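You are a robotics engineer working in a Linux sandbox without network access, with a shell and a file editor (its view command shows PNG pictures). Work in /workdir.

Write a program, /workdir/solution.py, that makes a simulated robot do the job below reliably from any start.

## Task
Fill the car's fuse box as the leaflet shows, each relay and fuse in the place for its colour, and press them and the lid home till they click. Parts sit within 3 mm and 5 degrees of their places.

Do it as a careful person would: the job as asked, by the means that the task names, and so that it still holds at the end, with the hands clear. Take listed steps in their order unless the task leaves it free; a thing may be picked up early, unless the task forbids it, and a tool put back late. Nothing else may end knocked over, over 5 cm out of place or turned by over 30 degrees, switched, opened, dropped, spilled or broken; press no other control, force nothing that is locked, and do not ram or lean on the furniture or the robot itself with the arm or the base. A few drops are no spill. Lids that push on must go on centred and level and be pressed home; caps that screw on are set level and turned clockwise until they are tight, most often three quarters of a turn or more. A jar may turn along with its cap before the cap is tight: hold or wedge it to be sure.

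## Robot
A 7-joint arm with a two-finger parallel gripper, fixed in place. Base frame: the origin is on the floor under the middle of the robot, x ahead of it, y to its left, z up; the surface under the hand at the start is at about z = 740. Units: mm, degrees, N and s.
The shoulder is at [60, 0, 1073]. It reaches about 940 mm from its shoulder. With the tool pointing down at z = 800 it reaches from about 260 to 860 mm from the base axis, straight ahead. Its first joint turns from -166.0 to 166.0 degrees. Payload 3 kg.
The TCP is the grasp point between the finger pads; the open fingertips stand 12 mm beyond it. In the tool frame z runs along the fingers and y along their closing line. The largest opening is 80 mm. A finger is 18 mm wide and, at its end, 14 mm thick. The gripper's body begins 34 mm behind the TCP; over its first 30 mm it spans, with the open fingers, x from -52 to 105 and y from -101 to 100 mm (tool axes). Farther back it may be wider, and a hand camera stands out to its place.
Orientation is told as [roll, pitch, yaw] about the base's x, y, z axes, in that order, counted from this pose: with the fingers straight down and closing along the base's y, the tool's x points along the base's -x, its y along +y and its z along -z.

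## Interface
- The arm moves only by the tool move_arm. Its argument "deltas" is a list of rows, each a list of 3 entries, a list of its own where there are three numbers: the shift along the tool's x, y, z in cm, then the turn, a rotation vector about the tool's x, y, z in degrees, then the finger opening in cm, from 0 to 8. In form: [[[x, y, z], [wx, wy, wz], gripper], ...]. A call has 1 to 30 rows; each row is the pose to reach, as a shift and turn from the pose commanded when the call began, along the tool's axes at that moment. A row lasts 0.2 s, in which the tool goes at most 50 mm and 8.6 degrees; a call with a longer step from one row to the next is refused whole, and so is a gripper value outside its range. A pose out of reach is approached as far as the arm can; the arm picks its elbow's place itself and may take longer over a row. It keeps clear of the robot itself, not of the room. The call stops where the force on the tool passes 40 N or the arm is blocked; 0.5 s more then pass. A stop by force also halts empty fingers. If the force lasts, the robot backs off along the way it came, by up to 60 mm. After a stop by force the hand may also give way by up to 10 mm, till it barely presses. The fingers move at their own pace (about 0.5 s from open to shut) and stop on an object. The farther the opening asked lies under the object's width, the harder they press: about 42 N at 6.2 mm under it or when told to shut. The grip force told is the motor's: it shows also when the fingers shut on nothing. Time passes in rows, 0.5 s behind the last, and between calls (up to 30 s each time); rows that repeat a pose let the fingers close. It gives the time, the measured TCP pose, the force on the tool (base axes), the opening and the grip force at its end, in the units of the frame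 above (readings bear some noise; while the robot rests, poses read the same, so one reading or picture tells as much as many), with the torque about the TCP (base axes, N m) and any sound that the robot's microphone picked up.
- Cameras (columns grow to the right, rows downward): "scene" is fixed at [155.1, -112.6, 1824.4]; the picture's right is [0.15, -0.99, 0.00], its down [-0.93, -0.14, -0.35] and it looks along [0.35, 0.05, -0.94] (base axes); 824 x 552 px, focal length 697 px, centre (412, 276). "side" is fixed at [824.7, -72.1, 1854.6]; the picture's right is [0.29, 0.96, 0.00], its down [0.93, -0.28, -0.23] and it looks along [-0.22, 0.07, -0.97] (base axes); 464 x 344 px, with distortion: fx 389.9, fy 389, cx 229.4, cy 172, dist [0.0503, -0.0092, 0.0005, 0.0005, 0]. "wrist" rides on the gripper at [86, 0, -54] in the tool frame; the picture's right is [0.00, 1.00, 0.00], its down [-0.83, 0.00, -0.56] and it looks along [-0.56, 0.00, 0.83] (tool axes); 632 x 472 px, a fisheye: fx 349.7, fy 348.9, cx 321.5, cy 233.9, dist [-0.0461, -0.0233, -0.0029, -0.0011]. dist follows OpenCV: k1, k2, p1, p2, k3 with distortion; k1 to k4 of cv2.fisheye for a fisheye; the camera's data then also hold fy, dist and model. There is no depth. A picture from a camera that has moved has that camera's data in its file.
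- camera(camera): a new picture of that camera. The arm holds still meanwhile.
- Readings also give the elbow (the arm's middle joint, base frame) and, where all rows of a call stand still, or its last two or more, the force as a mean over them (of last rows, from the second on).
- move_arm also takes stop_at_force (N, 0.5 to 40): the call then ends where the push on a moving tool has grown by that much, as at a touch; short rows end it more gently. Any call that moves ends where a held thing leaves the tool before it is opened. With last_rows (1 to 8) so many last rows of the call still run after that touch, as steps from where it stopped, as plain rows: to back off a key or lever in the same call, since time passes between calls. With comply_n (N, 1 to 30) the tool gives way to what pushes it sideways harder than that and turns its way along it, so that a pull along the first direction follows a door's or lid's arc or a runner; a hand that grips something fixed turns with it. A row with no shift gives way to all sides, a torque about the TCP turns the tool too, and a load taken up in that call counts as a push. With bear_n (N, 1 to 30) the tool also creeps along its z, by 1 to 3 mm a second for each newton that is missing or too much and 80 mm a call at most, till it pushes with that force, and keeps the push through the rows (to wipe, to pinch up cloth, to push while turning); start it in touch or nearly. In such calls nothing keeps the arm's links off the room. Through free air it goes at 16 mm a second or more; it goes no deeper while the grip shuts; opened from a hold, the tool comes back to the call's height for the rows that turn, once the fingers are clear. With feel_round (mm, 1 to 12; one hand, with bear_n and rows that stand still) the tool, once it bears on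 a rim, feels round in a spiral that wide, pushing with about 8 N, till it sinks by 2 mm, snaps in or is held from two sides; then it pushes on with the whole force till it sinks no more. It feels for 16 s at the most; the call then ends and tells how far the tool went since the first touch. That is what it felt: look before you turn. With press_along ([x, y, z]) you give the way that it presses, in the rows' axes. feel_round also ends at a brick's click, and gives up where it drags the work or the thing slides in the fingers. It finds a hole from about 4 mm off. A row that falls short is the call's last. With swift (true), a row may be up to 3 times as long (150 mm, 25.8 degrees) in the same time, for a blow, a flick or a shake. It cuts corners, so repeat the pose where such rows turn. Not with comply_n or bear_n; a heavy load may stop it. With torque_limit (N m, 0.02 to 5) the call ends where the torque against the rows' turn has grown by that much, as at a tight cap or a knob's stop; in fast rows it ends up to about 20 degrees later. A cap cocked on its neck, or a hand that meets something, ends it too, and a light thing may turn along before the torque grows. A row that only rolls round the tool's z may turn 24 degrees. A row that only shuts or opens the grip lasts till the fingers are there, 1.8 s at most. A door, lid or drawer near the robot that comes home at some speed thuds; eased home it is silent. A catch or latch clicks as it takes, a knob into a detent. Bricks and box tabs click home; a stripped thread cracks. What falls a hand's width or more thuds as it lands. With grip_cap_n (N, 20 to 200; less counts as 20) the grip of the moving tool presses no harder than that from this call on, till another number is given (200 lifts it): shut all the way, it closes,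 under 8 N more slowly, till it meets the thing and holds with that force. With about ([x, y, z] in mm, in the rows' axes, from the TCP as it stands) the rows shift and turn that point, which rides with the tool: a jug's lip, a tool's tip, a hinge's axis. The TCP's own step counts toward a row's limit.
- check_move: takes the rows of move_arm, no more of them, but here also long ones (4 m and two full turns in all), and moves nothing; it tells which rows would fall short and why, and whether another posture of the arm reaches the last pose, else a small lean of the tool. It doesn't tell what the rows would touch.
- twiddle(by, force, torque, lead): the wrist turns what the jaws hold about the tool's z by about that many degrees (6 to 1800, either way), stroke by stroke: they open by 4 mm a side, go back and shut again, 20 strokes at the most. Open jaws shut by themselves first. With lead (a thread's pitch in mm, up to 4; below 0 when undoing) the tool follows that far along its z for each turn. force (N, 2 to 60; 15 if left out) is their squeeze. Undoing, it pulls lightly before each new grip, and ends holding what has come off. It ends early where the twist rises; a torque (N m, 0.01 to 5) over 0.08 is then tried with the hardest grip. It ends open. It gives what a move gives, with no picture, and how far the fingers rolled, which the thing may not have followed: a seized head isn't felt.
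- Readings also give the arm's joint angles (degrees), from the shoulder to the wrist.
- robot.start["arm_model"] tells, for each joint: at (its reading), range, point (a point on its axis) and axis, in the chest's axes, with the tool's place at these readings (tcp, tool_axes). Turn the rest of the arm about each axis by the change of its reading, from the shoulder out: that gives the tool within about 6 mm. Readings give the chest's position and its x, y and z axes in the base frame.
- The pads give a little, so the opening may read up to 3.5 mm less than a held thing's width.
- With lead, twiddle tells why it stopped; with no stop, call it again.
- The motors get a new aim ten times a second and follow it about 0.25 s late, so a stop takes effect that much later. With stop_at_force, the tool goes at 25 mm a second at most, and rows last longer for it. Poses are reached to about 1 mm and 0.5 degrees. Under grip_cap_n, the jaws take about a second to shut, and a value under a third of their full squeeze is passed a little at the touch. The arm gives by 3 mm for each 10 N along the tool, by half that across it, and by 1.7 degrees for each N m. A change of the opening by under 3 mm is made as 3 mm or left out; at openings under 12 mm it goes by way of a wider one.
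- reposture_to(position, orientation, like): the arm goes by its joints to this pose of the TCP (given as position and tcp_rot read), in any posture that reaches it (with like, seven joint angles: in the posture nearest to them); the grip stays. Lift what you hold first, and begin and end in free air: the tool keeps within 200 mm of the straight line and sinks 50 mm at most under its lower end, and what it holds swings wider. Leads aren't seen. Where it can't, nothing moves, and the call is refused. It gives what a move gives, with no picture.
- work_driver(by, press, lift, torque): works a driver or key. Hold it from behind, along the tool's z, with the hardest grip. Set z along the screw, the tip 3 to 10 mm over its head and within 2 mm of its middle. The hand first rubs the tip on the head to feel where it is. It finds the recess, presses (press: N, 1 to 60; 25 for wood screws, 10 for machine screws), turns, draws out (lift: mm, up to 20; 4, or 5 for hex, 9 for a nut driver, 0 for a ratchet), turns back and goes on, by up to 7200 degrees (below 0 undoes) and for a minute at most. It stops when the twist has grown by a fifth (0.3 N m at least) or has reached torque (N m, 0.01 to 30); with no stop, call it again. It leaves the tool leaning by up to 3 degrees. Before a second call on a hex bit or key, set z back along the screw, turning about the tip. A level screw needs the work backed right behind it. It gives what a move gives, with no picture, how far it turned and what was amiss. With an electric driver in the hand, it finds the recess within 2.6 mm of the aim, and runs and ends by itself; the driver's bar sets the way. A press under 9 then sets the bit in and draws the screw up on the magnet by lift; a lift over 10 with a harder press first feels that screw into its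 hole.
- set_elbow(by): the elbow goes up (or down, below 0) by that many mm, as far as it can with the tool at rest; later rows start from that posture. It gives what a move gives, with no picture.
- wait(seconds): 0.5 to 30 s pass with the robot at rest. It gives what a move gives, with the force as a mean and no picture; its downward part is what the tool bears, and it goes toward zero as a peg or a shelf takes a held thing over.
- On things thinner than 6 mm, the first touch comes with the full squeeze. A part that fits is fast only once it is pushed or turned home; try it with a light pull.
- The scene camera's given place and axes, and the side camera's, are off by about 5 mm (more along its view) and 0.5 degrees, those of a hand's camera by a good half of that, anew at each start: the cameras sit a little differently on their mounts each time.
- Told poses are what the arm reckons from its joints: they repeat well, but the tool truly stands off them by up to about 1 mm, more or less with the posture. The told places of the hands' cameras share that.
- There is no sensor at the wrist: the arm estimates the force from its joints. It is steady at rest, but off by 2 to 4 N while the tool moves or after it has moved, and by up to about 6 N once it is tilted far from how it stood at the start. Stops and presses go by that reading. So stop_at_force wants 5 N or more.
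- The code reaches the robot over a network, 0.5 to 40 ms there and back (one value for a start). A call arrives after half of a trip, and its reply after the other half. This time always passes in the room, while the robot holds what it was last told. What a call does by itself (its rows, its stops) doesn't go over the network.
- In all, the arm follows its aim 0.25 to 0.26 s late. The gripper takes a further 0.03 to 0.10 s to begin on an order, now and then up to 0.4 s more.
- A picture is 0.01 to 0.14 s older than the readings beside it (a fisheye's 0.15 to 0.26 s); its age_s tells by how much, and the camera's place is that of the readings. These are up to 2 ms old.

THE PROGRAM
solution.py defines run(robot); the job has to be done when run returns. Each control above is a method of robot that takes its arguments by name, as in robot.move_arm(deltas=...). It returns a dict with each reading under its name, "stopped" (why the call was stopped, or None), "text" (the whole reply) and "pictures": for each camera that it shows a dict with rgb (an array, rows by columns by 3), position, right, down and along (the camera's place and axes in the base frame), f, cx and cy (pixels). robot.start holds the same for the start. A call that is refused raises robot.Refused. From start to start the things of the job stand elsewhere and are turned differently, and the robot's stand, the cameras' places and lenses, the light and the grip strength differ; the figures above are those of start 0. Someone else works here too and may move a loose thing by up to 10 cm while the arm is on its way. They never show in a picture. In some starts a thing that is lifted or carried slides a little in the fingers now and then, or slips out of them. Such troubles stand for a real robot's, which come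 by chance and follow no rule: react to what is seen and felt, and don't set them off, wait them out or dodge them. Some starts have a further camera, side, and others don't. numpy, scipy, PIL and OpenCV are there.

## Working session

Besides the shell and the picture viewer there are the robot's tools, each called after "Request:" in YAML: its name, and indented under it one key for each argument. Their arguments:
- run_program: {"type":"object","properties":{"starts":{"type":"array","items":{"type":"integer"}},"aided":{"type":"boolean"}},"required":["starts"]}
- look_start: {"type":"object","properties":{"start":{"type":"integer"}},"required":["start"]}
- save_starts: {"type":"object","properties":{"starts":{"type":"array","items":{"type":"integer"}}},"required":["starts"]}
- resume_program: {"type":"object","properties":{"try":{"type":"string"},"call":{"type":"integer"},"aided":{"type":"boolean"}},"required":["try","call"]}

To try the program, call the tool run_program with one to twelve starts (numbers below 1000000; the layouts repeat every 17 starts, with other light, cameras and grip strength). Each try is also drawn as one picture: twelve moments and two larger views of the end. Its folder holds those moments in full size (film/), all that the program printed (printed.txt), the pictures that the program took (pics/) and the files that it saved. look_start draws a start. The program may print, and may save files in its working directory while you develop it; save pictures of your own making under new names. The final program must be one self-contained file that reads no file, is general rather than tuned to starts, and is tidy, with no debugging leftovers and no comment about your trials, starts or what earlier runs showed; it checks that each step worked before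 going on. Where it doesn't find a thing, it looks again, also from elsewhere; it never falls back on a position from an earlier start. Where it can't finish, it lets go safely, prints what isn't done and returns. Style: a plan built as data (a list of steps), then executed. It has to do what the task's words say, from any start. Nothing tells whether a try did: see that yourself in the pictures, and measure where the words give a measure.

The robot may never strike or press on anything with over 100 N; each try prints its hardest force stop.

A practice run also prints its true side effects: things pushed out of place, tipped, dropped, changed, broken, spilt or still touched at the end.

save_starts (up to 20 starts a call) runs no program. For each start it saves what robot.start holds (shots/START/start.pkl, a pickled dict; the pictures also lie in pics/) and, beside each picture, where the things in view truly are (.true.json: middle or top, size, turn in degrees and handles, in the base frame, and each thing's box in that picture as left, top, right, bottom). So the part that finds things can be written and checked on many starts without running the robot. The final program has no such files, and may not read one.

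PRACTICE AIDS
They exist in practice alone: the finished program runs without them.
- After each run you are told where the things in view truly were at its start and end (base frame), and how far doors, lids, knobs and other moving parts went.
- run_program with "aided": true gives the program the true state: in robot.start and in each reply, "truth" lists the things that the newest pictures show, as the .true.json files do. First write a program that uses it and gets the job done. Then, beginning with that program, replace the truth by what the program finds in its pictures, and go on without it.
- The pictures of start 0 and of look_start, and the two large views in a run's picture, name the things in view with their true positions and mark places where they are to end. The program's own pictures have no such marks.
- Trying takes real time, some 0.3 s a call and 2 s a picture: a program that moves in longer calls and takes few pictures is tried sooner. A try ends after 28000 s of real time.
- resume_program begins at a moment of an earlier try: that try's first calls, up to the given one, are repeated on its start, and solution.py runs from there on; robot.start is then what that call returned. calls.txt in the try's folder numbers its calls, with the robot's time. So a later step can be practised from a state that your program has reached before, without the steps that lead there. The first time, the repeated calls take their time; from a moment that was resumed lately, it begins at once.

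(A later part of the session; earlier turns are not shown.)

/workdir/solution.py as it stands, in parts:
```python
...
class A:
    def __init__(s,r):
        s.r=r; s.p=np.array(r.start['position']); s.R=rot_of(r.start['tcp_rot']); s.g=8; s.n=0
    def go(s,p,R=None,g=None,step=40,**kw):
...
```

View /workdir/runs/002_start3/pics/000_scene.png

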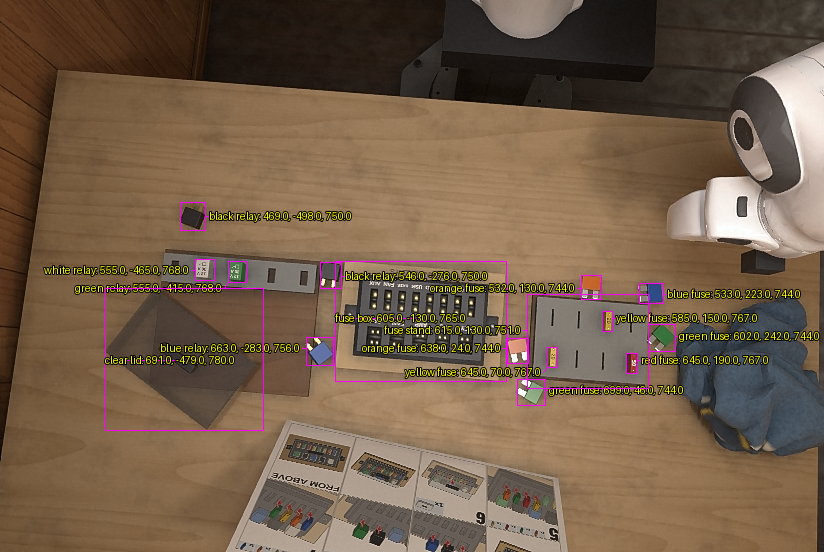

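```bash
cd /workdir; python3 -c "
import cv2,numpy as np
n=['002','004','007','009','011','014','018','023','026']
ims=[cv2.imread(f'runs/003_start0/pics/{k}_wrist.png') for k in n]
ims=[cv2.rotate(i,cv2.ROTATE_180) for i in ims]
cv2.imwrite('v/a.png',np.vstack([np.hstack(ims[i:i+3]) for i in (0,3,6)]))
"
```

```text
(no output)
```

View /workdir/v/a.png

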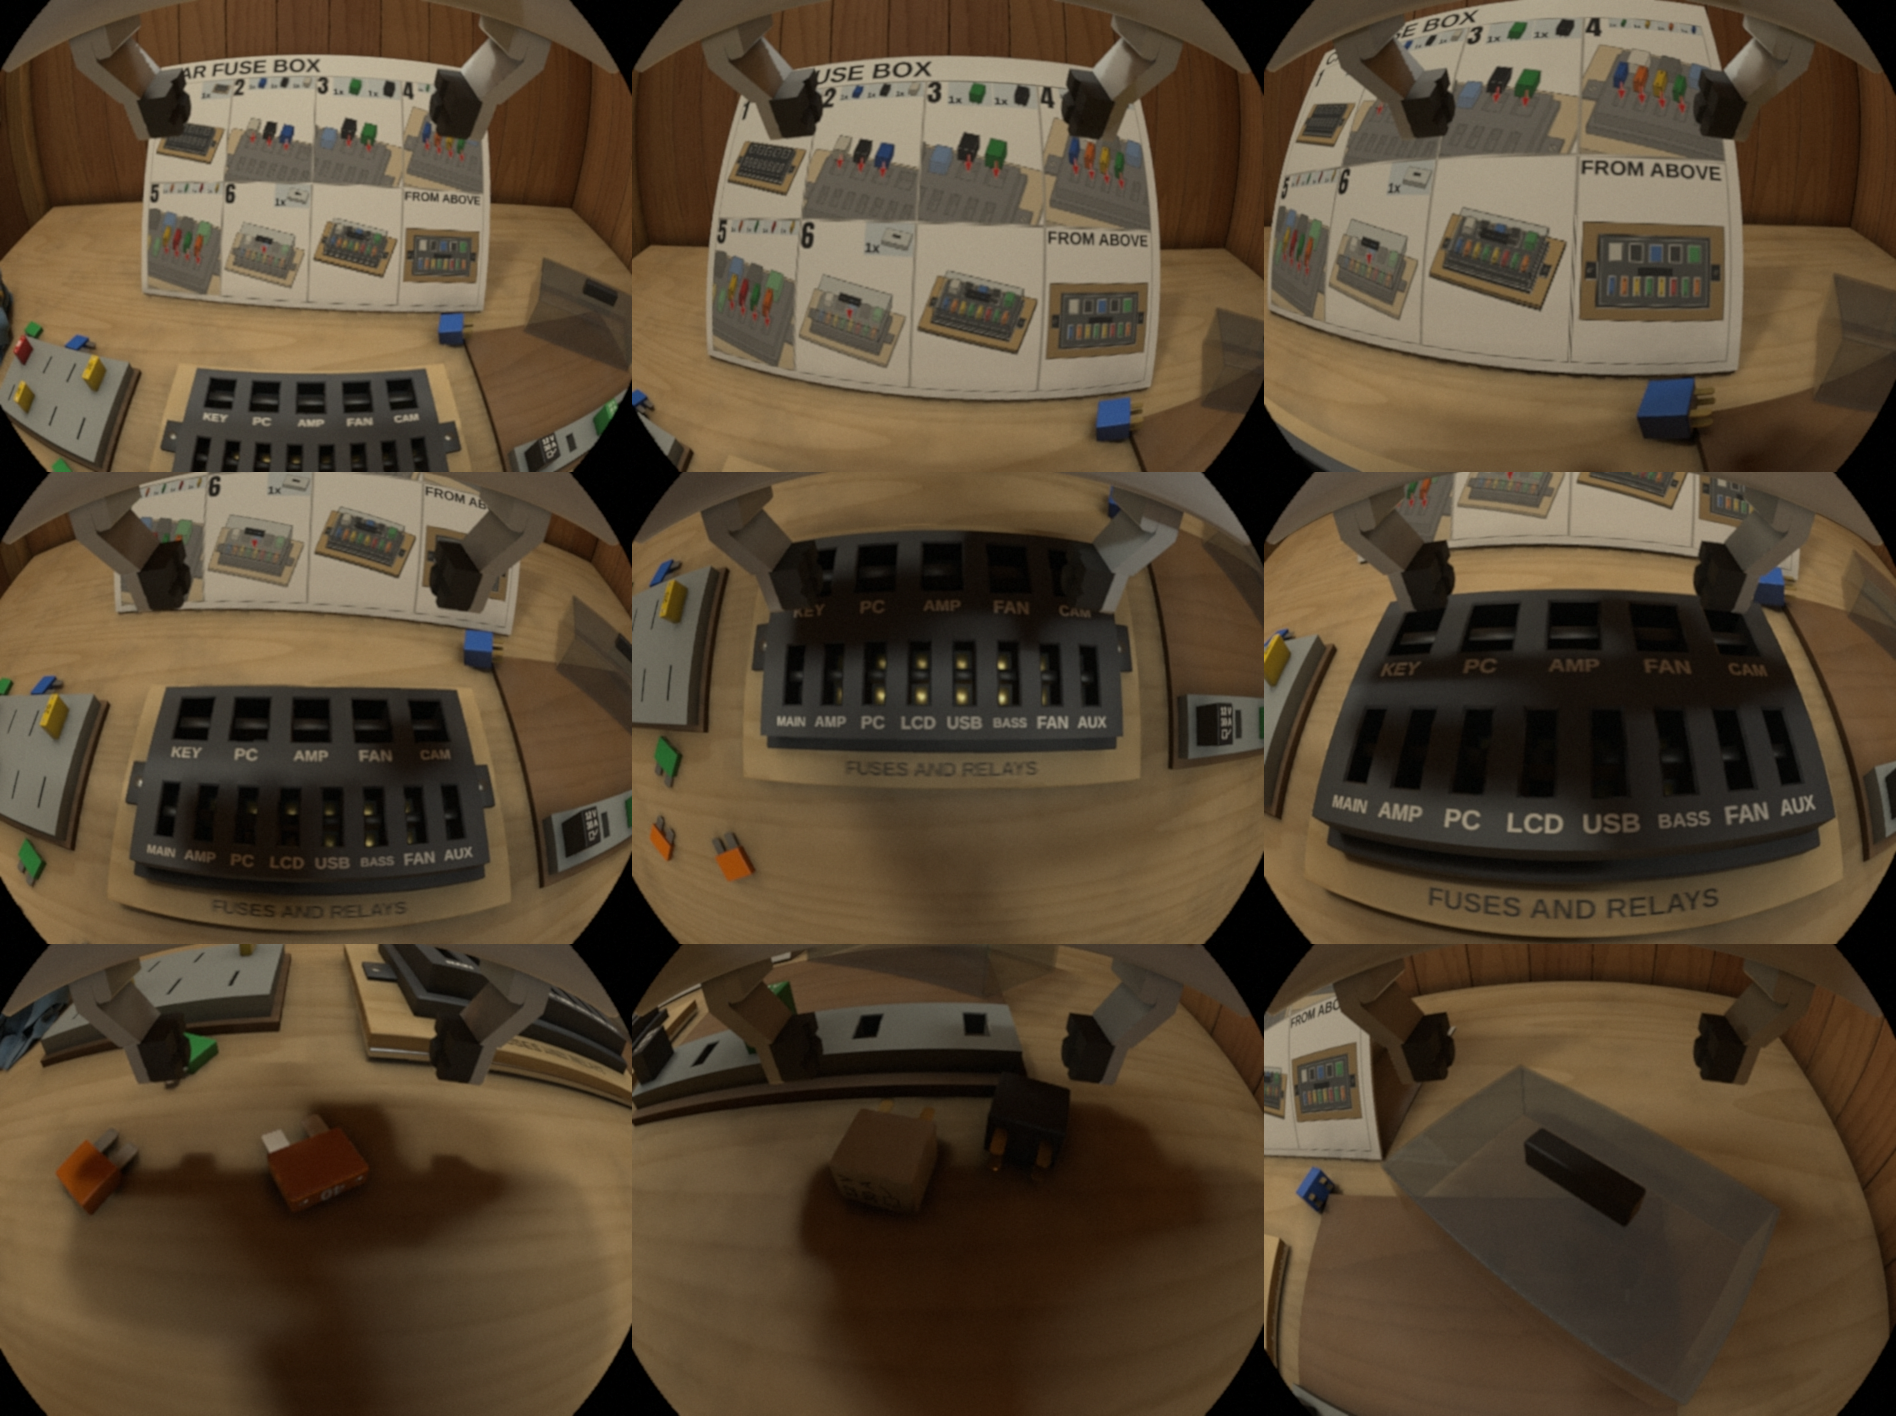

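```bash
cd /workdir; mkdir -p dev; cat > dev/lib.py <<'EOF'
import numpy as np, cv2, pickle, os, sys, time, json
from scipy.spatial.transform import Rotation as Rot
np.set_printoptions(precision=2,suppress=True,linewidth=170)
R0=np.diag([-1.,1,-1])
def rot_of(rpy): return Rot.from_euler('xyz',rpy,degrees=True).as_matrix()@R0
def Rz(a): return Rot.from_euler('z',a,degrees=True).as_matrix()
def Ry(a): return Rot.from_euler('y',a,degrees=True).as_matrix()
def Rx(a): return Rot.from_euler('x',a,degrees=True).as_matrix()
def tilt(a,yaw=0): return Rz(yaw)@Ry(a)@R0
def project(c,P):
    P=np.asarray(P,float); M=np.array([c['right'],c['down'],c['along']]); q=(P-np.array(c['position']))@M.T
    m=c.get('model'); fy=c.get('fy',c['f'])
    if m=='fisheye':
        r=np.hypot(q[...,0],q[...,1])+1e-9; th=np.arctan2(r,q[...,2]); k=c['dist']; t2=th*th
        d=th*(1+t2*(k[0]+t2*(k[1]+t2*(k[2]+t2*k[3])))); x=q[...,0]/r*d; y=q[...,1]/r*d
    else:
        x=q[...,0]/q[...,2]; y=q[...,1]/q[...,2]
        if m:
            k=c['dist']; r2=x*x+y*y; s=1+r2*(k[0]+r2*(k[1]+r2*k[4])); x,y=x*s+2*k[2]*x*y+k[3]*(r2+2*x*x),y*s+k[2]*(r2+2*y*y)+2*k[3]*x*y
    return np.stack([c['f']*x+c['cx'],fy*y+c['cy']],-1)
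def ortho(c,o,u,v,w,h,res):
    a=(np.arange(int(w/res))+.5)*res-w/2; b=(np.arange(int(h/res))+.5)*res-h/2
    P=np.array(o,float)+a[None,:,None]*np.array(u,float)+b[:,None,None]*np.array(v,float)
    uv=project(c,P).astype(np.float32)
    return cv2.remap(c['rgb'],uv[...,0],uv[...,1],cv2.INTER_CUBIC)
def loadpic(path):
    c=json.load(open(path.replace('.png','.json'))); c['rgb']=cv2.imread(path)[...,::-1].copy(); return c
def save(p,im,gamma=1):
    if gamma!=1: im=(255*(im/255.)**gamma).astype(np.uint8)
    cv2.imwrite(p,np.ascontiguousarray(im[...,::-1]) if im.ndim==3 else im)
class A:
    def __init__(s,r):
        s.r=r; s.p=np.array(r.start['position']); s.R=rot_of(r.start['tcp_rot']); s.g=r.start['grip_width']/10 if r.start['grasp_force']<5 else 0; s.g=min(8,s.g); s.n=0; s.o=r.start; s.verbose=True
    def go(s,p=None,R=None,g=None,step=40,rstep=8,hold=0,tag='',**kw):
        p=s.p if p is None else np.array(p,float); R=s.R if R is None else R; g=s.g if g is None else g
        d=s.R.T@(p-s.p); w=Rot.from_matrix(s.R.T@R).as_rotvec(degrees=True)
        n=int(max(1,np.ceil(np.linalg.norm(d)/step),np.ceil(np.linalg.norm(w)/rstep)))
        if n+hold>30:
            s.go(s.p+(p-s.p)/2,s.R@Rot.from_rotvec(w/2,degrees=True).as_matrix(),g,step,rstep,**kw)
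            if s.o['stopped']: return s.o
            return s.go(p,R,g,step,rstep,hold,tag,**kw)
        rows=[[list(d*(i/n)/10),list(w*i/n),g] for i in range(1,n+1)]; rows+=[rows[-1]]*hold
        o=s.r.move_arm(deltas=rows,**kw); s.p=p; s.R=R; s.g=g; s.o=o
        if o['stopped']: s.p=np.array(o['position']); s.R=rot_of(o['tcp_rot'])
        if s.verbose or tag or o['stopped']: s.show(tag)
        return o
    def show(s,tag=''):
        o=s.o
        ex=[l for l in o['text'].split('\n') if not l.startswith(('t:','position','tcp_rot','wrist_','grip_w','grasp_f','joint','elbow','chest'))]
        print(tag,'t',o['t'],o['position'],o['tcp_rot'],'F',o['wrist_force'],'T',o['wrist_torque'],'w',o['grip_width'],o['grasp_force'],ex or '')
    def cam(s,name='wrist',tag=None):
        o=s.r.camera(camera=name); o['arm']=s.o
        pickle.dump(o,open(f'c{tag or s.n}.pkl','wb')); s.n+=1; s.c=o
        return o
    def truth(s,name,near=None,o=None):
        T=[t for t in (o or s.o).get('truth',[]) if name in t['name']]
        if not T: return None
        t=min(T,key=lambda t:np.linalg.norm(np.array(t['centre'])-(s.p if near is None else near)))
        return t
    def pt(s,name,tag=''):
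        t=s.truth(name)
        print('   ',tag,t and (t['name'],t['centre'],'yaw',t['yaw'],'tilt',t['tilt'],t['foot_top_z']))
        return t
EOF
python3 -c "
import sys; sys.path.insert(0,'dev')
from lib import *
c=loadpic('runs/003_start0/pics/011_wrist.png')
a=ortho(c,[605,20,790],[0,-1,0],[-1,0,0],260,180,0.25)
c=loadpic('runs/003_start0/pics/009_wrist.png')
b=ortho(c,[605,20,790],[0,-1,0],[-1,0,0],260,180,0.25)
im=np.vstack([a,b]); im=(255*(im/255.)**0.55).astype(np.uint8)
l=cv2.rotate(loadpic('runs/003_start0/pics/007_wrist.png')['rgb'],cv2.ROTATE_180)
l1=cv2.resize(l[150:350,290:490],(720,720),interpolation=cv2.INTER_CUBIC)
l=cv2.rotate(loadpic('runs/003_start0/pics/004_wrist.png')['rgb'],cv2.ROTATE_180)
l2=cv2.resize(l[40:400,70:540],(720,720),interpolation=cv2.INTER_CUBIC)
save('v/a.png',np.hstack([im,np.vstack([l1,l2])]))
"
```

```text
(no output)
```

View /workdir/v/a.png

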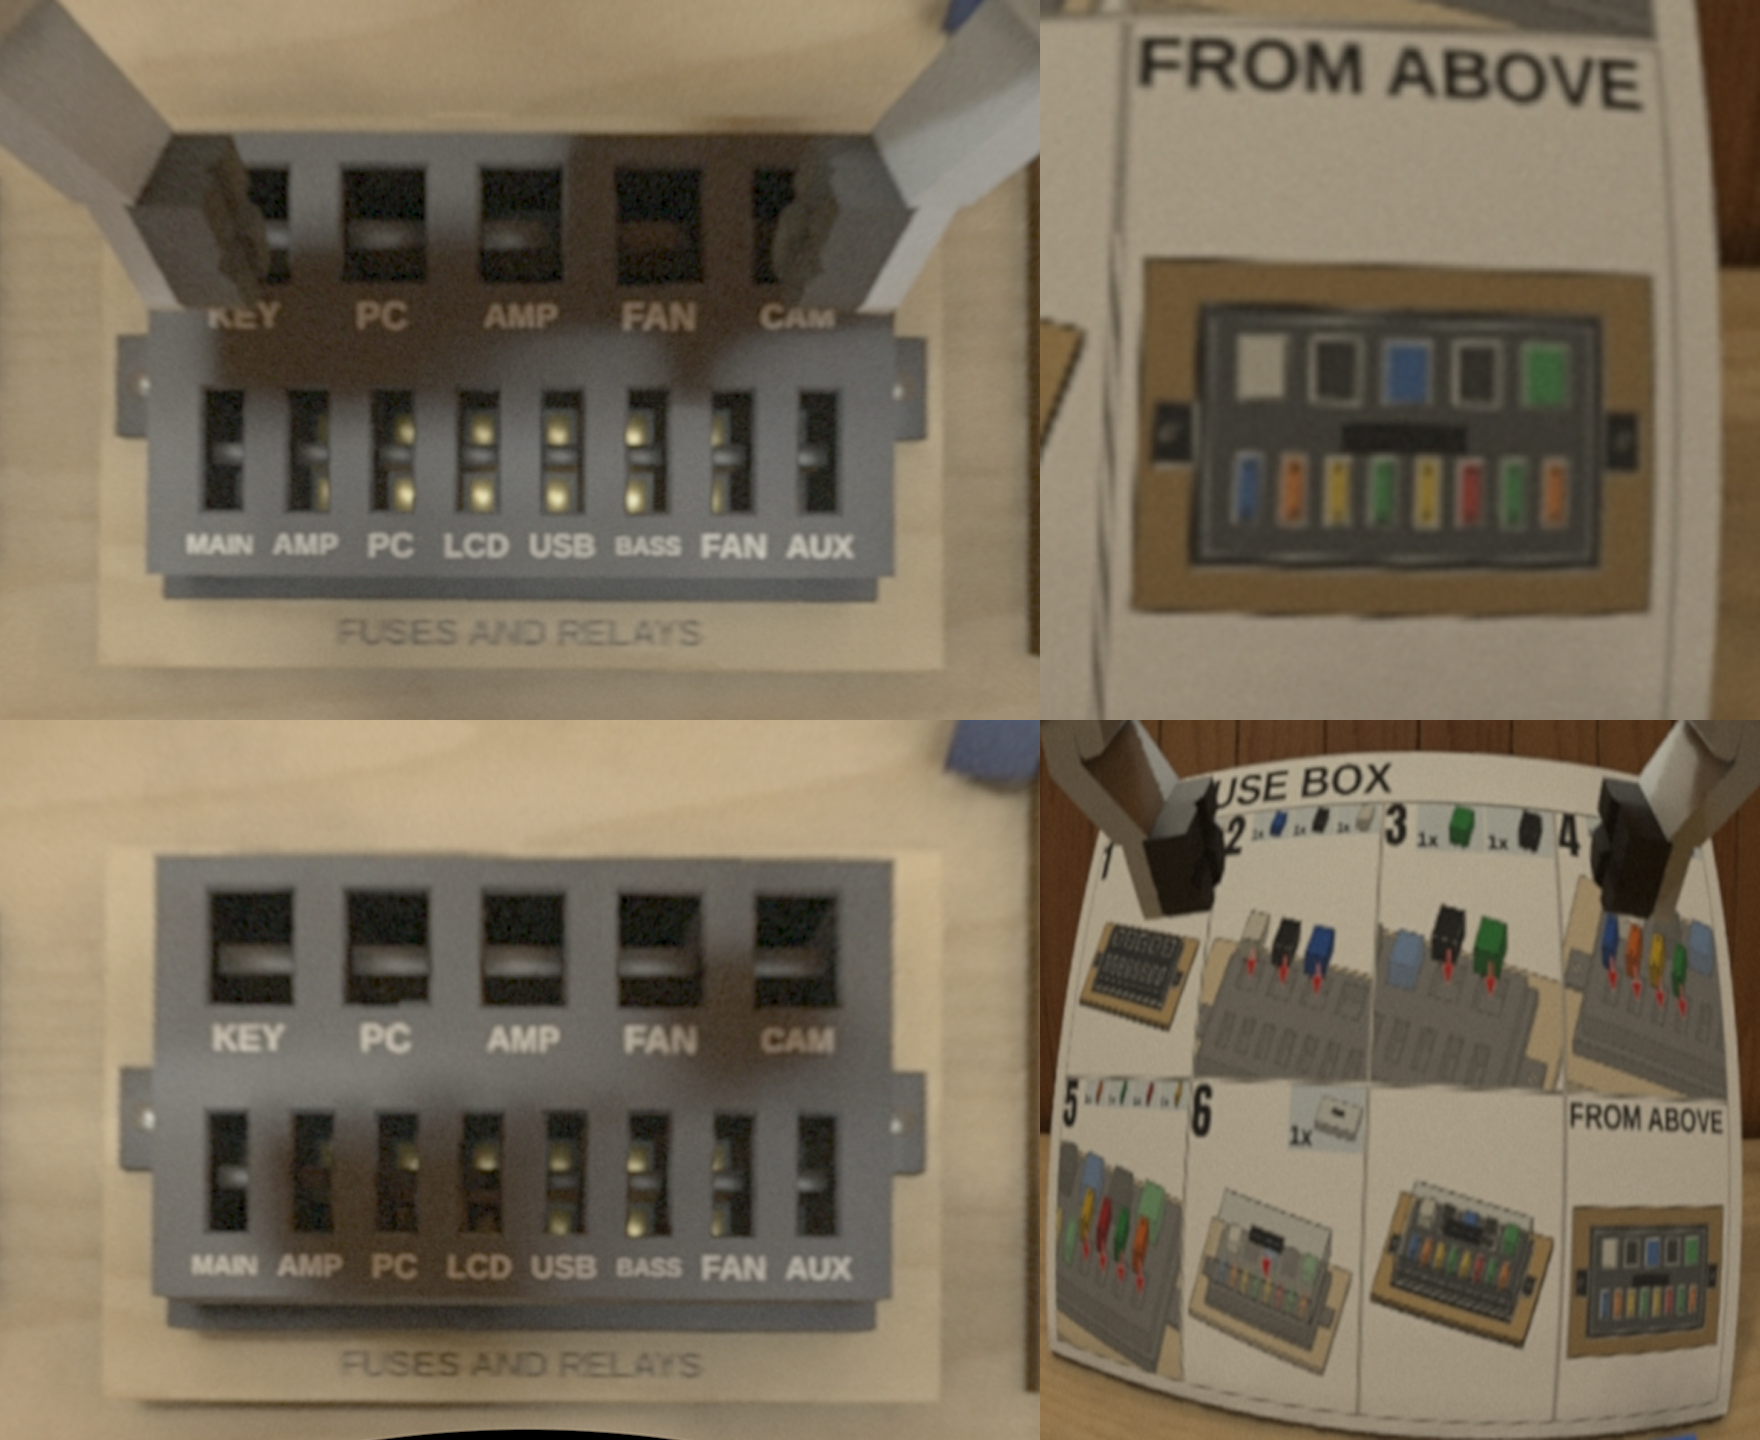

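View /workdir/runs/003_start0/film.png

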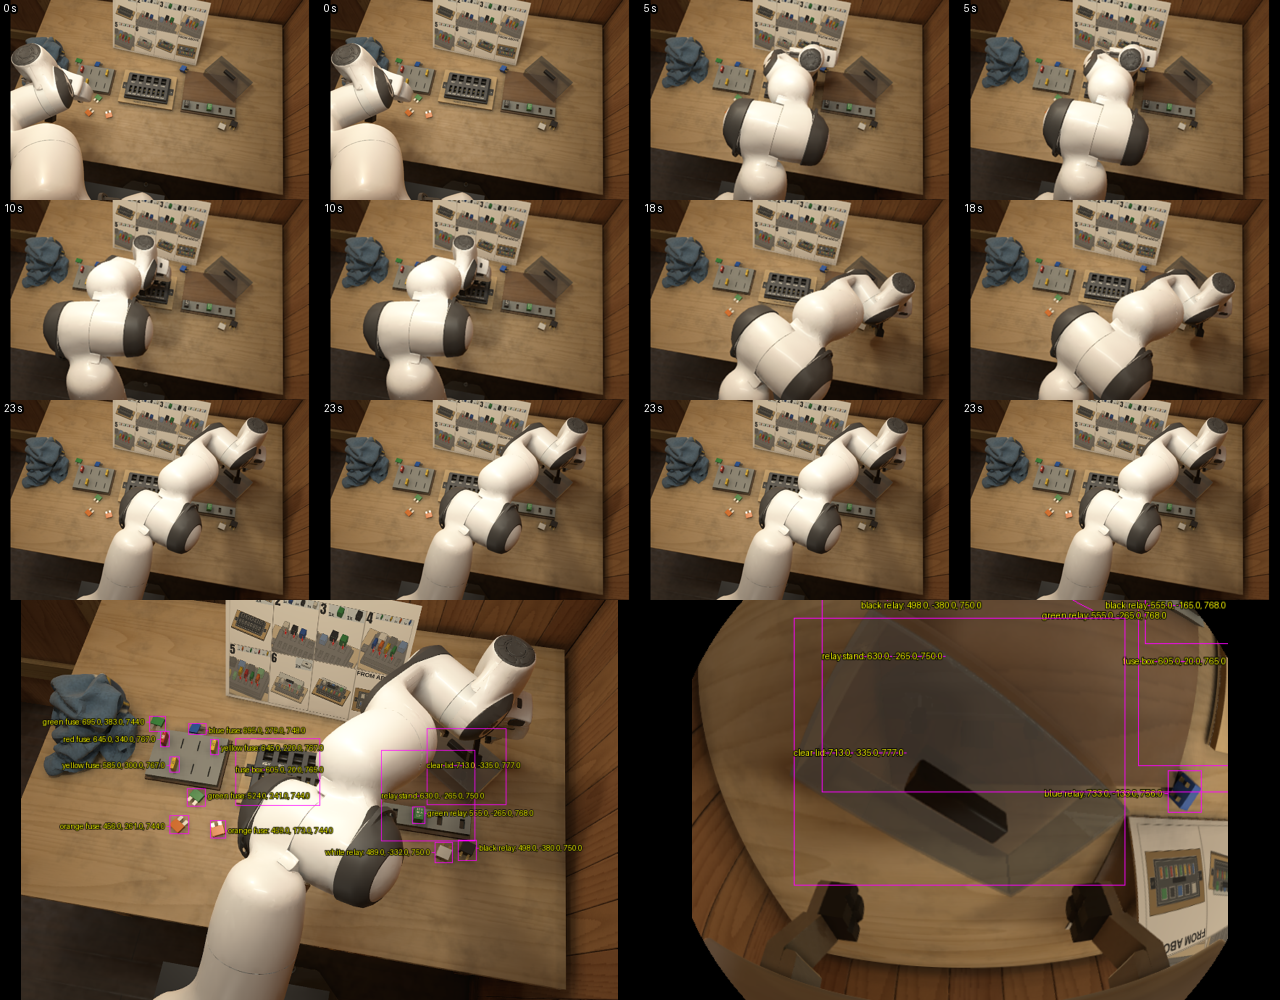

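```bash
cd /workdir; cat > solution.py <<'EOF'
import sys; sys.path.insert(0,'/workdir/dev')
from lib import *
def run(robot):
    a=A(robot); a.verbose=False
    a.go([420,-60,900],tilt(0,90),g=2.9)
    for t in (0,-15,-22,-30,-45,30,45,55,65,80):
        a.go([420,-60,850],tilt(t,90))
        z=800 if t in(-30,-45,80,65) else 775
        a.go([420,-60,z],stop_at_force=8)
        if not a.o['stopped']: a.go([420,-60,735],step=4,stop_at_force=6)
        a.show(f'tilt {t}'); print(a.o['joint angles'])
        if t in (-45,80,0,45): a.cam('scene'); a.cam('side')
        a.go([420,-60,850])
    a.go([420,-60,900],tilt(0,0),g=5)
    # standing yellow fuse -> slot 3
    a.go([645,220,850],tilt(0,90))
    a.go([645,220,785],hold=1,tag='over')
    a.go(g=2.0,hold=3,tag='shut',grip_cap_n=30)
    a.go([645,220,850],tag='lift'); a.cam(); a.pt('yellow fuse')
    a.go([605-23,20+31.5,850],tag='above'); a.cam(); a.pt('yellow fuse')
    a.go([605-23,20+31.5,828],tag='above'); a.cam(); a.pt('yellow fuse')
    a.go([605-23,20+31.5,780],step=3,stop_at_force=8,tag='down'); a.cam(); a.pt('yellow fuse')
    for i in range(4):
        a.go(a.p-[0,0,2.5],step=1,hold=2,tag='push'); a.pt('yellow fuse')
    a.go(g=3.6,hold=2); a.go(a.p+[0,0,60],tag='up'); a.cam(); a.pt('yellow fuse')
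EOF
```

```text
(no output)
```

Request:
run_program:
  starts: [0]
  aided: true

```text
start 0: the program ran to its end; ended at 103 s after 68 calls; force stops 2, the hardest at 40 N; side effects: none; picture: runs/004_start0/film.png
truly, at the start (base frame, mm): fuse box middle [605.0, 20.0, 765.0], turned -90.0 degrees; blue fuse middle [695.0, 279.0, 748.0], turned -3.0 degrees; orange fuse middle [456.0, 261.0, 744.0], turned -33.0 degrees; yellow fuse middle [645.0, 220.0, 767.0], turned -90.0 degrees; green fuse middle [524.0, 241.0, 744.0], turned -141.0 degrees; yellow fuse middle [585.0, 300.0, 767.0], turned -90.0 degrees; red fuse middle [645.0, 340.0, 767.0], turned -90.0 degrees; green fuse middle [695.0, 383.0, 744.0], turned 170.0 degrees; orange fuse middle [459.0, 173.0, 744.0], turned 27.0 degrees; white relay middle [489.0, -332.0, 750.0], turned -16.0 degrees; black relay middle [555.0, -165.0, 768.0], turned -90.0 degrees; blue relay middle [733.0, -133.0, 756.0], turned 68.0 degrees; black relay middle [498.0, -380.0, 750.0], turned 162.0 degrees; green relay middle [555.0, -265.0, 768.0], turned -90.0 degrees; clear lid middle [713.0, -335.0, 777.0], turned -127.0 degrees; fuse stand middle [615.0, 280.0, 751.0], turned -90.0 degrees
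truly, at the end (base frame, mm): fuse box middle [605.0, 20.0, 765.0], turned -90.0 degrees; blue fuse middle [695.0, 279.0, 748.0], turned -2.0 degrees; orange fuse middle [456.0, 261.0, 744.0], turned -33.0 degrees; yellow fuse middle [582.0, 52.0, 795.0], turned -90.0 degrees; green fuse middle [524.0, 241.0, 744.0], turned -141.0 degrees; yellow fuse middle [585.0, 300.0, 767.0], turned -90.0 degrees; red fuse middle [645.0, 340.0, 767.0], turned -90.0 degrees; green fuse middle [695.0, 383.0, 744.0], turned 170.0 degrees; orange fuse middle [459.0, 173.0, 744.0], turned 27.0 degrees; white relay middle [489.0, -332.0, 750.0], turned -16.0 degrees; black relay middle [555.0, -165.0, 768.0], turned -90.0 degrees; blue relay middle [733.0, -133.0, 756.0], turned 68.0 degrees; black relay middle [498.0, -380.0, 750.0], turned 162.0 degrees; green relay middle [555.0, -265.0, 768.0], turned -90.0 degrees; clear lid middle [713.0, -335.0, 777.0], turned -127.0 degrees; fuse stand middle [615.0, 280.0, 751.0], turned -90.0 degrees
1.1, -0.3, 1.0] T [0.09, 0.03, -0.01] w 28.4 26.4 ['mean force: [1.12, -0.2, 1.2]', 'stops so far: 2, the hardest at 40 N']
lift t 88.0 [643.6, 221.0, 851.0] [-0.1, -0.1, 90.1] F [-0.1, 1.9, 0.6] T [-0.11, -0.28, -0.05] w 28.4 26.4 ['stops so far: 2, the hardest at 40 N']
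     ('yellow fuse', [644.0, 220.0, 833.0], 'yaw', -90.0, 'tilt', 1, [816.0, 850.0])
above t 90.4 [580.9, 52.3, 850.8] [-0.1, -0.1, 90.1] F [0.8, 0.0, 0.6] T [0.08, -0.07, -0.07] w 28.4 26.6 ['stops so far: 2, the hardest at 40 N']
     ('yellow fuse', [581.0, 52.0, 833.0], 'yaw', -90.0, 'tilt', 1, [816.0, 850.0])
above t 91.1 [581.8, 52.3, 828.9] [-0.2, -0.1, 90.1] F [0.8, 1.1, 1.8] T [0.01, -0.05, -0.09] w 28.4 26.9 ['stops so far: 2, the hardest at 40 N']
     ('yellow fuse', [582.0, 52.0, 811.0], 'yaw', -90.0, 'tilt', 1, [793.0, 828.0])
down t 93.2 [581.8, 52.4, 812.8] [-0.1, -0.1, 89.9] F [0.1, 1.1, 0.9] T [0.02, -0.03, -0.24] w 28.4 26.5 ['stops so far: 2, the hardest at 40 N', "stopped in row 8: the force on the tool changed by as much as was asked; the commanded pose now lies on the row's line, as far along as the tool got"]
     ('yellow fuse', [582.0, 52.0, 795.0], 'yaw', -90.0, 'tilt', 1, [777.0, 812.0])
push t 94.8 [581.8, 52.5, 812.8] [-0.1, 0.0, 89.9] F [-0.9, -1.0, 5.8] T [-0.08, 0.08, -0.25] w 28.4 26.8 ['mean force: [-0.91, -1.11, 5.75]', 'stops so far: 2, the hardest at 40 N']
     ('yellow fuse', [582.0, 52.0, 795.0], 'yaw', -90.0, 'tilt', 1, [777.0, 812.0])
push t 96.3 [581.8, 52.4, 812.1] [-0.1, 0.0, 89.9] F [-2.9, -1.1, 12.1] T [-0.1, 0.16, -0.2] w 28.4 26.5 ['mean force: [-2.96, -1.22, 11.97]', 'stops so far: 2, the hardest at 40 N']
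     ('yellow fuse', [582.0, 52.0, 794.0], 'yaw', -90.0, 'tilt', 1, [777.0, 812.0])
push t 97.9 [581.8, 52.4, 811.9] [-0.2, 0.0, 89.9] F [-5.7, -1.6, 17.6] T [-0.07, 0.1, -0.2] w 28.4 27.1 ['mean force: [-5.52, -1.37, 17.51]', 'stops so far: 2, the hardest at 40 N']
     ('yellow fuse', [582.0, 52.0, 794.0], 'yaw', -90.0, 'tilt', 1, [777.0, 811.0])
push t 99.4 [581.7, 52.4, 811.7] [-0.4, 0.0, 89.9] F [-8.0, -1.6, 22.4] T [-0.13, 0.07, -0.23] w 28.4 26.3 ['mean force: [-7.89, -1.49, 22.45]', 'stops so far: 2, the hardest at 40 N']
     ('yellow fuse', [582.0, 52.0, 794.0], 'yaw', -90.0, 'tilt', 1, [776.0, 811.0])
up t 103.2 [580.0, 52.4, 862.6] [-0.2, 0.0, 89.9] F [0.1, 2.2, 0.1] T [-0.19, -0.07, -0.06] w 36.4 0.0 ['stops so far: 2, the hardest at 40 N']
     ('yellow fuse', [582.0, 52.0, 795.0], 'yaw', -90.0, 'tilt', 1, [777.0, 812.0])
```

```bash
cd /workdir; d=$(ls -d runs/* | tail -1); echo $d; cat $d/printed.txt | cut -c1-260
```

```text
runs/004_start0
 t 9.3 [419.2, -60.5, 752.2] [0.1, -0.1, 90.0] F [0.9, 0.9, 0.6] T [0.05, -0.02, -0.19] w 28.4 0.1 ['stops so far: 1, the hardest at 40 N', 'stopped in row 7: the force on the tool passed its limit at 40 N (the readings are from after the stop); the commanded 
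tilt 0 t 9.3 [419.2, -60.5, 752.2] [0.1, -0.1, 90.0] F [0.9, 0.9, 0.6] T [0.05, -0.02, -0.19] w 28.4 0.1 ['stops so far: 1, the hardest at 40 N', 'stopped in row 7: the force on the tool passed its limit at 40 N (the readings are from after the stop); the comm
[11.5, 21.7, -10.4, 155.1, 47.6, 5.3, -135.7]
 t 17.0 [420.9, -59.5, 754.1] [-0.2, -15.0, 90.2] F [0.3, 2.5, 1.5] T [-0.36, -0.12, -0.02] w 28.6 0.4 ['stops so far: 1, the hardest at 40 N', "stopped in row 7: the force on the tool changed by as much as was asked; the commanded pose now lies on the row's l
tilt -15 t 17.0 [420.9, -59.5, 754.1] [-0.2, -15.0, 90.2] F [0.3, 2.5, 1.5] T [-0.36, -0.12, -0.02] w 28.6 0.4 ['stops so far: 1, the hardest at 40 N', "stopped in row 7: the force on the tool changed by as much as was asked; the commanded pose now lies on the
[32.2, 25.5, -36.1, 149.6, 74.0, 31.1, -162.8]
 t 24.3 [420.1, -60.7, 754.8] [0.2, -21.8, 89.8] F [-0.3, 1.2, 1.1] T [-0.16, -0.38, 0.02] w 28.4 0.0 ['stops so far: 1, the hardest at 40 N', "stopped in row 7: the force on the tool changed by as much as was asked; the commanded pose now lies on the row's li
tilt -22 t 24.3 [420.1, -60.7, 754.8] [0.2, -21.8, 89.8] F [-0.3, 1.2, 1.1] T [-0.16, -0.38, 0.02] w 28.4 0.0 ['stops so far: 1, the hardest at 40 N', "stopped in row 7: the force on the tool changed by as much as was asked; the commanded pose now lies on the 
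[33.1, 27.7, -41.2, 148.1, 75.0, 41.3, -166.1]
 t 32.2 [419.9, -60.0, 755.0] [-0.3, -30.4, 90.0] F [0.6, 2.2, 1.1] T [-0.32, -0.19, 0.04] w 28.4 0.1 ['stops so far: 1, the hardest at 40 N', "stopped in row 14: the force on the tool changed by as much as was asked; the commanded pose now lies on the row's l
tilt -30 t 32.2 [419.9, -60.0, 755.0] [-0.3, -30.4, 90.0] F [0.6, 2.2, 1.1] T [-0.32, -0.19, 0.04] w 28.4 0.1 ['stops so far: 1, the hardest at 40 N', "stopped in row 14: the force on the tool changed by as much as was asked; the commanded pose now lies on the
[29.7, 29.8, -42.8, 146.1, 75.4, 51.9, -170.1]
 t 39.1 [419.4, -59.8, 772.5] [0.3, -44.7, 89.9] F [-0.1, 1.5, 1.3] T [-0.2, -0.42, -0.1] w 28.4 0.0 ['stops so far: 1, the hardest at 40 N', "stopped in row 9: the force on the tool changed by as much as was asked; the commanded pose now lies on the row's lin
tilt -45 t 39.1 [419.4, -59.8, 772.5] [0.3, -44.7, 89.9] F [-0.1, 1.5, 1.3] T [-0.2, -0.42, -0.1] w 28.4 0.0 ['stops so far: 1, the hardest at 40 N', "stopped in row 9: the force on the tool changed by as much as was asked; the commanded pose now lies on the r
[23.3, 32.3, -44.8, 142.2, 71.8, 69.8, -172.5]
 t 48.0 [419.6, -59.6, 755.3] [-0.2, 29.8, 90.0] F [0.7, 1.1, 1.4] T [0.05, 0.01, -0.16] w 28.4 0.1 ['stops so far: 2, the hardest at 40 N', 'stopped in row 7: the force on the tool passed its limit at 40 N (the readings are from after the stop); the commanded
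tilt 30 t 48.0 [419.6, -59.6, 755.3] [-0.2, 29.8, 90.0] F [0.7, 1.1, 1.4] T [0.05, 0.01, -0.16] w 28.4 0.1 ['stops so far: 2, the hardest at 40 N', 'stopped in row 7: the force on the tool passed its limit at 40 N (the readings are from after the stop); the co
[36.4, 25.5, -38.7, 152.3, -62.9, 15.9, -27.5]
 t 55.4 [420.5, -60.0, 754.9] [0.1, 45.0, 90.0] F [-0.5, -0.4, 2.6] T [0.21, 0.13, -0.16] w 28.6 0.5 ['stops so far: 2, the hardest at 40 N', "stopped in row 7: the force on the tool changed by as much as was asked; the commanded pose now lies on the row's lin
tilt 45 t 55.4 [420.5, -60.0, 754.9] [0.1, 45.0, 90.0] F [-0.5, -0.4, 2.6] T [0.21, 0.13, -0.16] w 28.6 0.5 ['stops so far: 2, the hardest at 40 N', "stopped in row 7: the force on the tool changed by as much as was asked; the commanded pose now lies on the ro
[40.2, 28.3, -33.6, 148.9, -65.0, 32.5, -18.0]
 t 62.9 [419.9, -59.8, 756.8] [-0.1, 55.0, 89.8] F [1.2, -0.1, 1.0] T [0.31, -0.15, -0.28] w 28.4 0.1 ['stops so far: 2, the hardest at 40 N', "stopped in row 6: the force on the tool changed by as much as was asked; the commanded pose now lies on the row's li
tilt 55 t 62.9 [419.9, -59.8, 756.8] [-0.1, 55.0, 89.8] F [1.2, -0.1, 1.0] T [0.31, -0.15, -0.28] w 28.4 0.1 ['stops so far: 2, the hardest at 40 N', "stopped in row 6: the force on the tool changed by as much as was asked; the commanded pose now lies on the r
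[42.9, 31.5, -30.6, 146.4, -63.3, 42.7, -14.5]
 t 70.1 [420.0, -60.9, 768.0] [0.5, 64.8, 90.8] F [1.0, -0.1, 0.9] T [0.18, -0.02, -0.23] w 28.4 0.1 ['stops so far: 2, the hardest at 40 N', "stopped in row 10: the force on the tool changed by as much as was asked; the commanded pose now lies on the row's li
tilt 65 t 70.1 [420.0, -60.9, 768.0] [0.5, 64.8, 90.8] F [1.0, -0.1, 0.9] T [0.18, -0.02, -0.23] w 28.4 0.1 ['stops so far: 2, the hardest at 40 N', "stopped in row 10: the force on the tool changed by as much as was asked; the commanded pose now lies on the r
[45.7, 34.0, -28.8, 144.2, -61.4, 52.8, -13.4]
 t 76.4 [420.8, -59.8, 783.6] [-0.3, 80.2, 89.5] F [0.4, 1.0, 2.4] T [0.38, -0.06, -0.38] w 28.4 0.1 ['stops so far: 2, the hardest at 40 N', "stopped in row 6: the force on the tool changed by as much as was asked; the commanded pose now lies on the row's lin
tilt 80 t 76.4 [420.8, -59.8, 783.6] [-0.3, 80.2, 89.5] F [0.4, 1.0, 2.4] T [0.38, -0.06, -0.38] w 28.4 0.1 ['stops so far: 2, the hardest at 40 N', "stopped in row 6: the force on the tool changed by as much as was asked; the commanded pose now lies on the ro
[49.4, 40.4, -26.4, 139.2, -57.2, 67.5, -12.0]
over t 85.0 [643.6, 220.5, 785.5] [-0.3, 0.0, 90.1] F [1.2, -0.3, 1.3] T [0.1, 0.05, 0.02] w 49.6 0.1 ['stops so far: 2, the hardest at 40 N']
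shut t 87.1 [643.6, 220.6, 785.8] [-0.3, 0.0, 90.1] F [1.1, -0.3, 1.0] T [0.09, 0.03, -0.01] w 28.4 26.4 ['mean force: [1.12, -0.2, 1.2]', 'stops so far: 2, the hardest at 40 N']
lift t 88.0 [643.6, 221.0, 851.0] [-0.1, -0.1, 90.1] F [-0.1, 1.9, 0.6] T [-0.11, -0.28, -0.05] w 28.4 26.4 ['stops so far: 2, the hardest at 40 N']
     ('yellow fuse', [644.0, 220.0, 833.0], 'yaw', -90.0, 'tilt', 1, [816.0, 850.0])
above t 90.4 [580.9, 52.3, 850.8] [-0.1, -0.1, 90.1] F [0.8, 0.0, 0.6] T [0.08, -0.07, -0.07] w 28.4 26.6 ['stops so far: 2, the hardest at 40 N']
     ('yellow fuse', [581.0, 52.0, 833.0], 'yaw', -90.0, 'tilt', 1, [816.0, 850.0])
above t 91.1 [581.8, 52.3, 828.9] [-0.2, -0.1, 90.1] F [0.8, 1.1, 1.8] T [0.01, -0.05, -0.09] w 28.4 26.9 ['stops so far: 2, the hardest at 40 N']
     ('yellow fuse', [582.0, 52.0, 811.0], 'yaw', -90.0, 'tilt', 1, [793.0, 828.0])
down t 93.2 [581.8, 52.4, 812.8] [-0.1, -0.1, 89.9] F [0.1, 1.1, 0.9] T [0.02, -0.03, -0.24] w 28.4 26.5 ['stops so far: 2, the hardest at 40 N', "stopped in row 8: the force on the tool changed by as much as was asked; the commanded pose now lies on the row's
     ('yellow fuse', [582.0, 52.0, 795.0], 'yaw', -90.0, 'tilt', 1, [777.0, 812.0])
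push t 94.8 [581.8, 52.5, 812.8] [-0.1, 0.0, 89.9] F [-0.9, -1.0, 5.8] T [-0.08, 0.08, -0.25] w 28.4 26.8 ['mean force: [-0.91, -1.11, 5.75]', 'stops so far: 2, the hardest at 40 N']
     ('yellow fuse', [582.0, 52.0, 795.0], 'yaw', -90.0, 'tilt', 1, [777.0, 812.0])
push t 96.3 [581.8, 52.4, 812.1] [-0.1, 0.0, 89.9] F [-2.9, -1.1, 12.1] T [-0.1, 0.16, -0.2] w 28.4 26.5 ['mean force: [-2.96, -1.22, 11.97]', 'stops so far: 2, the hardest at 40 N']
     ('yellow fuse', [582.0, 52.0, 794.0], 'yaw', -90.0, 'tilt', 1, [777.0, 812.0])
push t 97.9 [581.8, 52.4, 811.9] [-0.2, 0.0, 89.9] F [-5.7, -1.6, 17.6] T [-0.07, 0.1, -0.2] w 28.4 27.1 ['mean force: [-5.52, -1.37, 17.51]', 'stops so far: 2, the hardest at 40 N']
     ('yellow fuse', [582.0, 52.0, 794.0], 'yaw', -90.0, 'tilt', 1, [777.0, 811.0])
push t 99.4 [581.7, 52.4, 811.7] [-0.4, 0.0, 89.9] F [-8.0, -1.6, 22.4] T [-0.13, 0.07, -0.23] w 28.4 26.3 ['mean force: [-7.89, -1.49, 22.45]', 'stops so far: 2, the hardest at 40 N']
     ('yellow fuse', [582.0, 52.0, 794.0], 'yaw', -90.0, 'tilt', 1, [776.0, 811.0])
up t 103.2 [580.0, 52.4, 862.6] [-0.2, 0.0, 89.9] F [0.1, 2.2, 0.1] T [-0.19, -0.07, -0.06] w 36.4 0.0 ['stops so far: 2, the hardest at 40 N']
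     ('yellow fuse', [582.0, 52.0, 795.0], 'yaw', -90.0, 'tilt', 1, [777.0, 812.0])
```

```bash
cd /workdir; cat > dev/mont.py <<'EOF'
import sys,glob; sys.path.insert(0,'/workdir/dev')
from lib import *
import argparse
p=argparse.ArgumentParser(); p.add_argument('run'); p.add_argument('--sel',default=':'); p.add_argument('--cam',default='wrist'); p.add_argument('--crop',default=''); p.add_argument('--k',type=float,default=1); p.add_argument('--n',type=int,default=3); p.add_argument('--g',type=float,default=.7)
a=p.parse_args()
d=sorted(glob.glob('/workdir/runs/'+(a.run if a.run!='last' else '')+'*'))[-1]
fs=sorted(glob.glob(f'{d}/pics/*_{a.cam}.png'),key=lambda f:int(os.path.basename(f).split('_')[0]))
fs=eval(f'fs[{a.sel}]') if ':' in a.sel else [fs[int(i)] for i in a.sel.split(',')]
ims=[]
for f in fs:
    im=cv2.imread(f)
    if a.cam=='wrist': im=cv2.rotate(im,cv2.ROTATE_180)
    if a.crop: x0,y0,x1,y1=map(int,a.crop.split(',')); im=im[y0:y1,x0:x1]
    im=cv2.resize(im,None,fx=a.k,fy=a.k,interpolation=cv2.INTER_CUBIC); im=(255*(im/255.)**a.g).astype(np.uint8)
    cv2.putText(im,os.path.basename(f)[:4],(3,14),0,.5,(0,255,255),1); ims.append(im)
while len(ims)%a.n: ims.append(ims[0]*0)
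cv2.imwrite('/workdir/v/a.png',np.vstack([np.hstack(ims[i:i+a.n]) for i in range(0,len(ims),a.n)]))
EOF
python3 dev/mont.py last --sel 1: --crop 170,40,460,300 --k 1.6
python3 - <<'EOF'
import re
s=open('/workdir/dev/lib.py').read()
s=s.replace("'joint','elbow','chest'))]","'joint','elbow','chest','stops so','mean f'))]; ex=[l[:75] for l in ex]")
s=s.replace("if s.verbose or tag or o['stopped']: s.show(tag)","if s.verbose or tag or (o['stopped'] and 'stop_at_force' not in kw): s.show(tag)")
open('/workdir/dev/lib.py','w').write(s)
EOF
tail -22 runs/004_start0/calls.txt
```

```text
47 76.4 s camera
48 76.5 s camera
49 77.4 s move_arm
50 80.9 s move_arm
51 83.9 s move_arm
52 85.0 s move_arm
53 87.1 s move_arm
54 88.0 s move_arm
55 88.1 s camera
56 90.4 s move_arm
57 90.4 s camera
58 91.1 s move_arm
59 91.2 s camera
60 93.2 s move_arm
61 93.3 s camera
62 94.8 s move_arm
63 96.3 s move_arm
64 97.9 s move_arm
65 99.4 s move_arm
66 102.3 s move_arm
67 103.2 s move_arm
68 103.3 s camera
```

View /workdir/v/a.png

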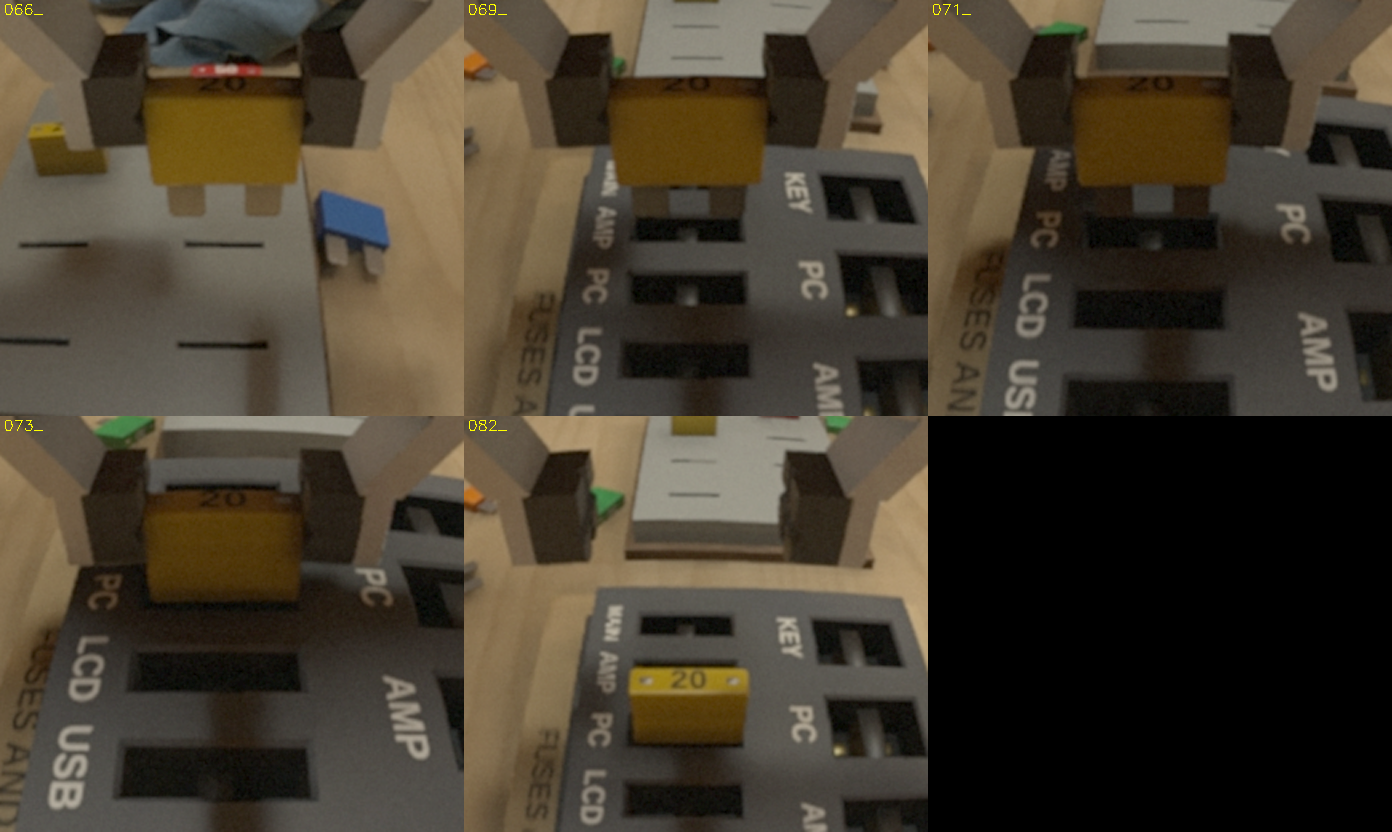

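```bash
cd /workdir; cat > solution.py <<'EOF'
import sys; sys.path.insert(0,'/workdir/dev')
from lib import *
def servo(a,p):
    p=np.array(p,float)
    for i in range(4):
        e=p-np.array(a.o['position'])
        if np.abs(e).max()<.25: break
        a.go(a.p+e)
        print('  servo',e,'->',p-np.array(a.o['position']))
def press(a,name,n=9,d=1.5):
    for i in range(n):
        a.go(a.p-[0,0,d],step=1,hold=1,tag='push'); a.pt(name)
        if a.o['stopped']: break
def run(robot):
    a=A(robot); a.verbose=False
    a.go([582,52,840],tilt(0,90),g=0,hold=2); servo(a,[582,52,840])
    a.go(a.p-[0,0,25],step=2,stop_at_force=6,tag='touch')
    press(a,'yellow fuse')
    a.go([582,52,860],g=4); a.cam(); a.pt('yellow fuse')
    a.go([555,-265,860]); a.go([555,-265,787]); servo(a,[555,-265,787]); a.cam()
    a.go(g=0,hold=3,tag='shut'); a.go([555,-265,860]); a.cam(); a.pt('green relay')
    a.go([636,-48,860]); a.go([636,-48,835]); servo(a,[636.5,-48,835]); a.cam(); a.pt('green relay')
    a.go(a.p-[0,0,40],step=2,stop_at_force=6,tag='touch'); a.pt('green relay'); a.cam()
    press(a,'green relay')
    a.go(g=3.6,hold=2); a.go(a.p+[0,0,60],tag='up'); a.cam(); a.pt('green relay')
    # box fixed?
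    a.go([500,20,860],g=0); a.go([500,20,785]); a.go([560,20,785],step=2,stop_at_force=8,tag='side')
    for i in range(6): a.go(a.p+[1.5,0,0],step=1,hold=1,tag='push'); a.pt('fuse box')
    a.go([500,20,785]); a.go([500,20,860])
    a.go([500,-215,860]); a.go([500,-215,765]);a.cam(); a.go([560,-215,765],step=2,stop_at_force=8,tag='side')
    for i in range(6): a.go(a.p+[1.5,0,0],step=1,hold=1,tag='push'); a.pt('relay stand')
    a.go([500,-215,765]); a.go([500,-215,880])
EOF
```

```text
(no output)
```

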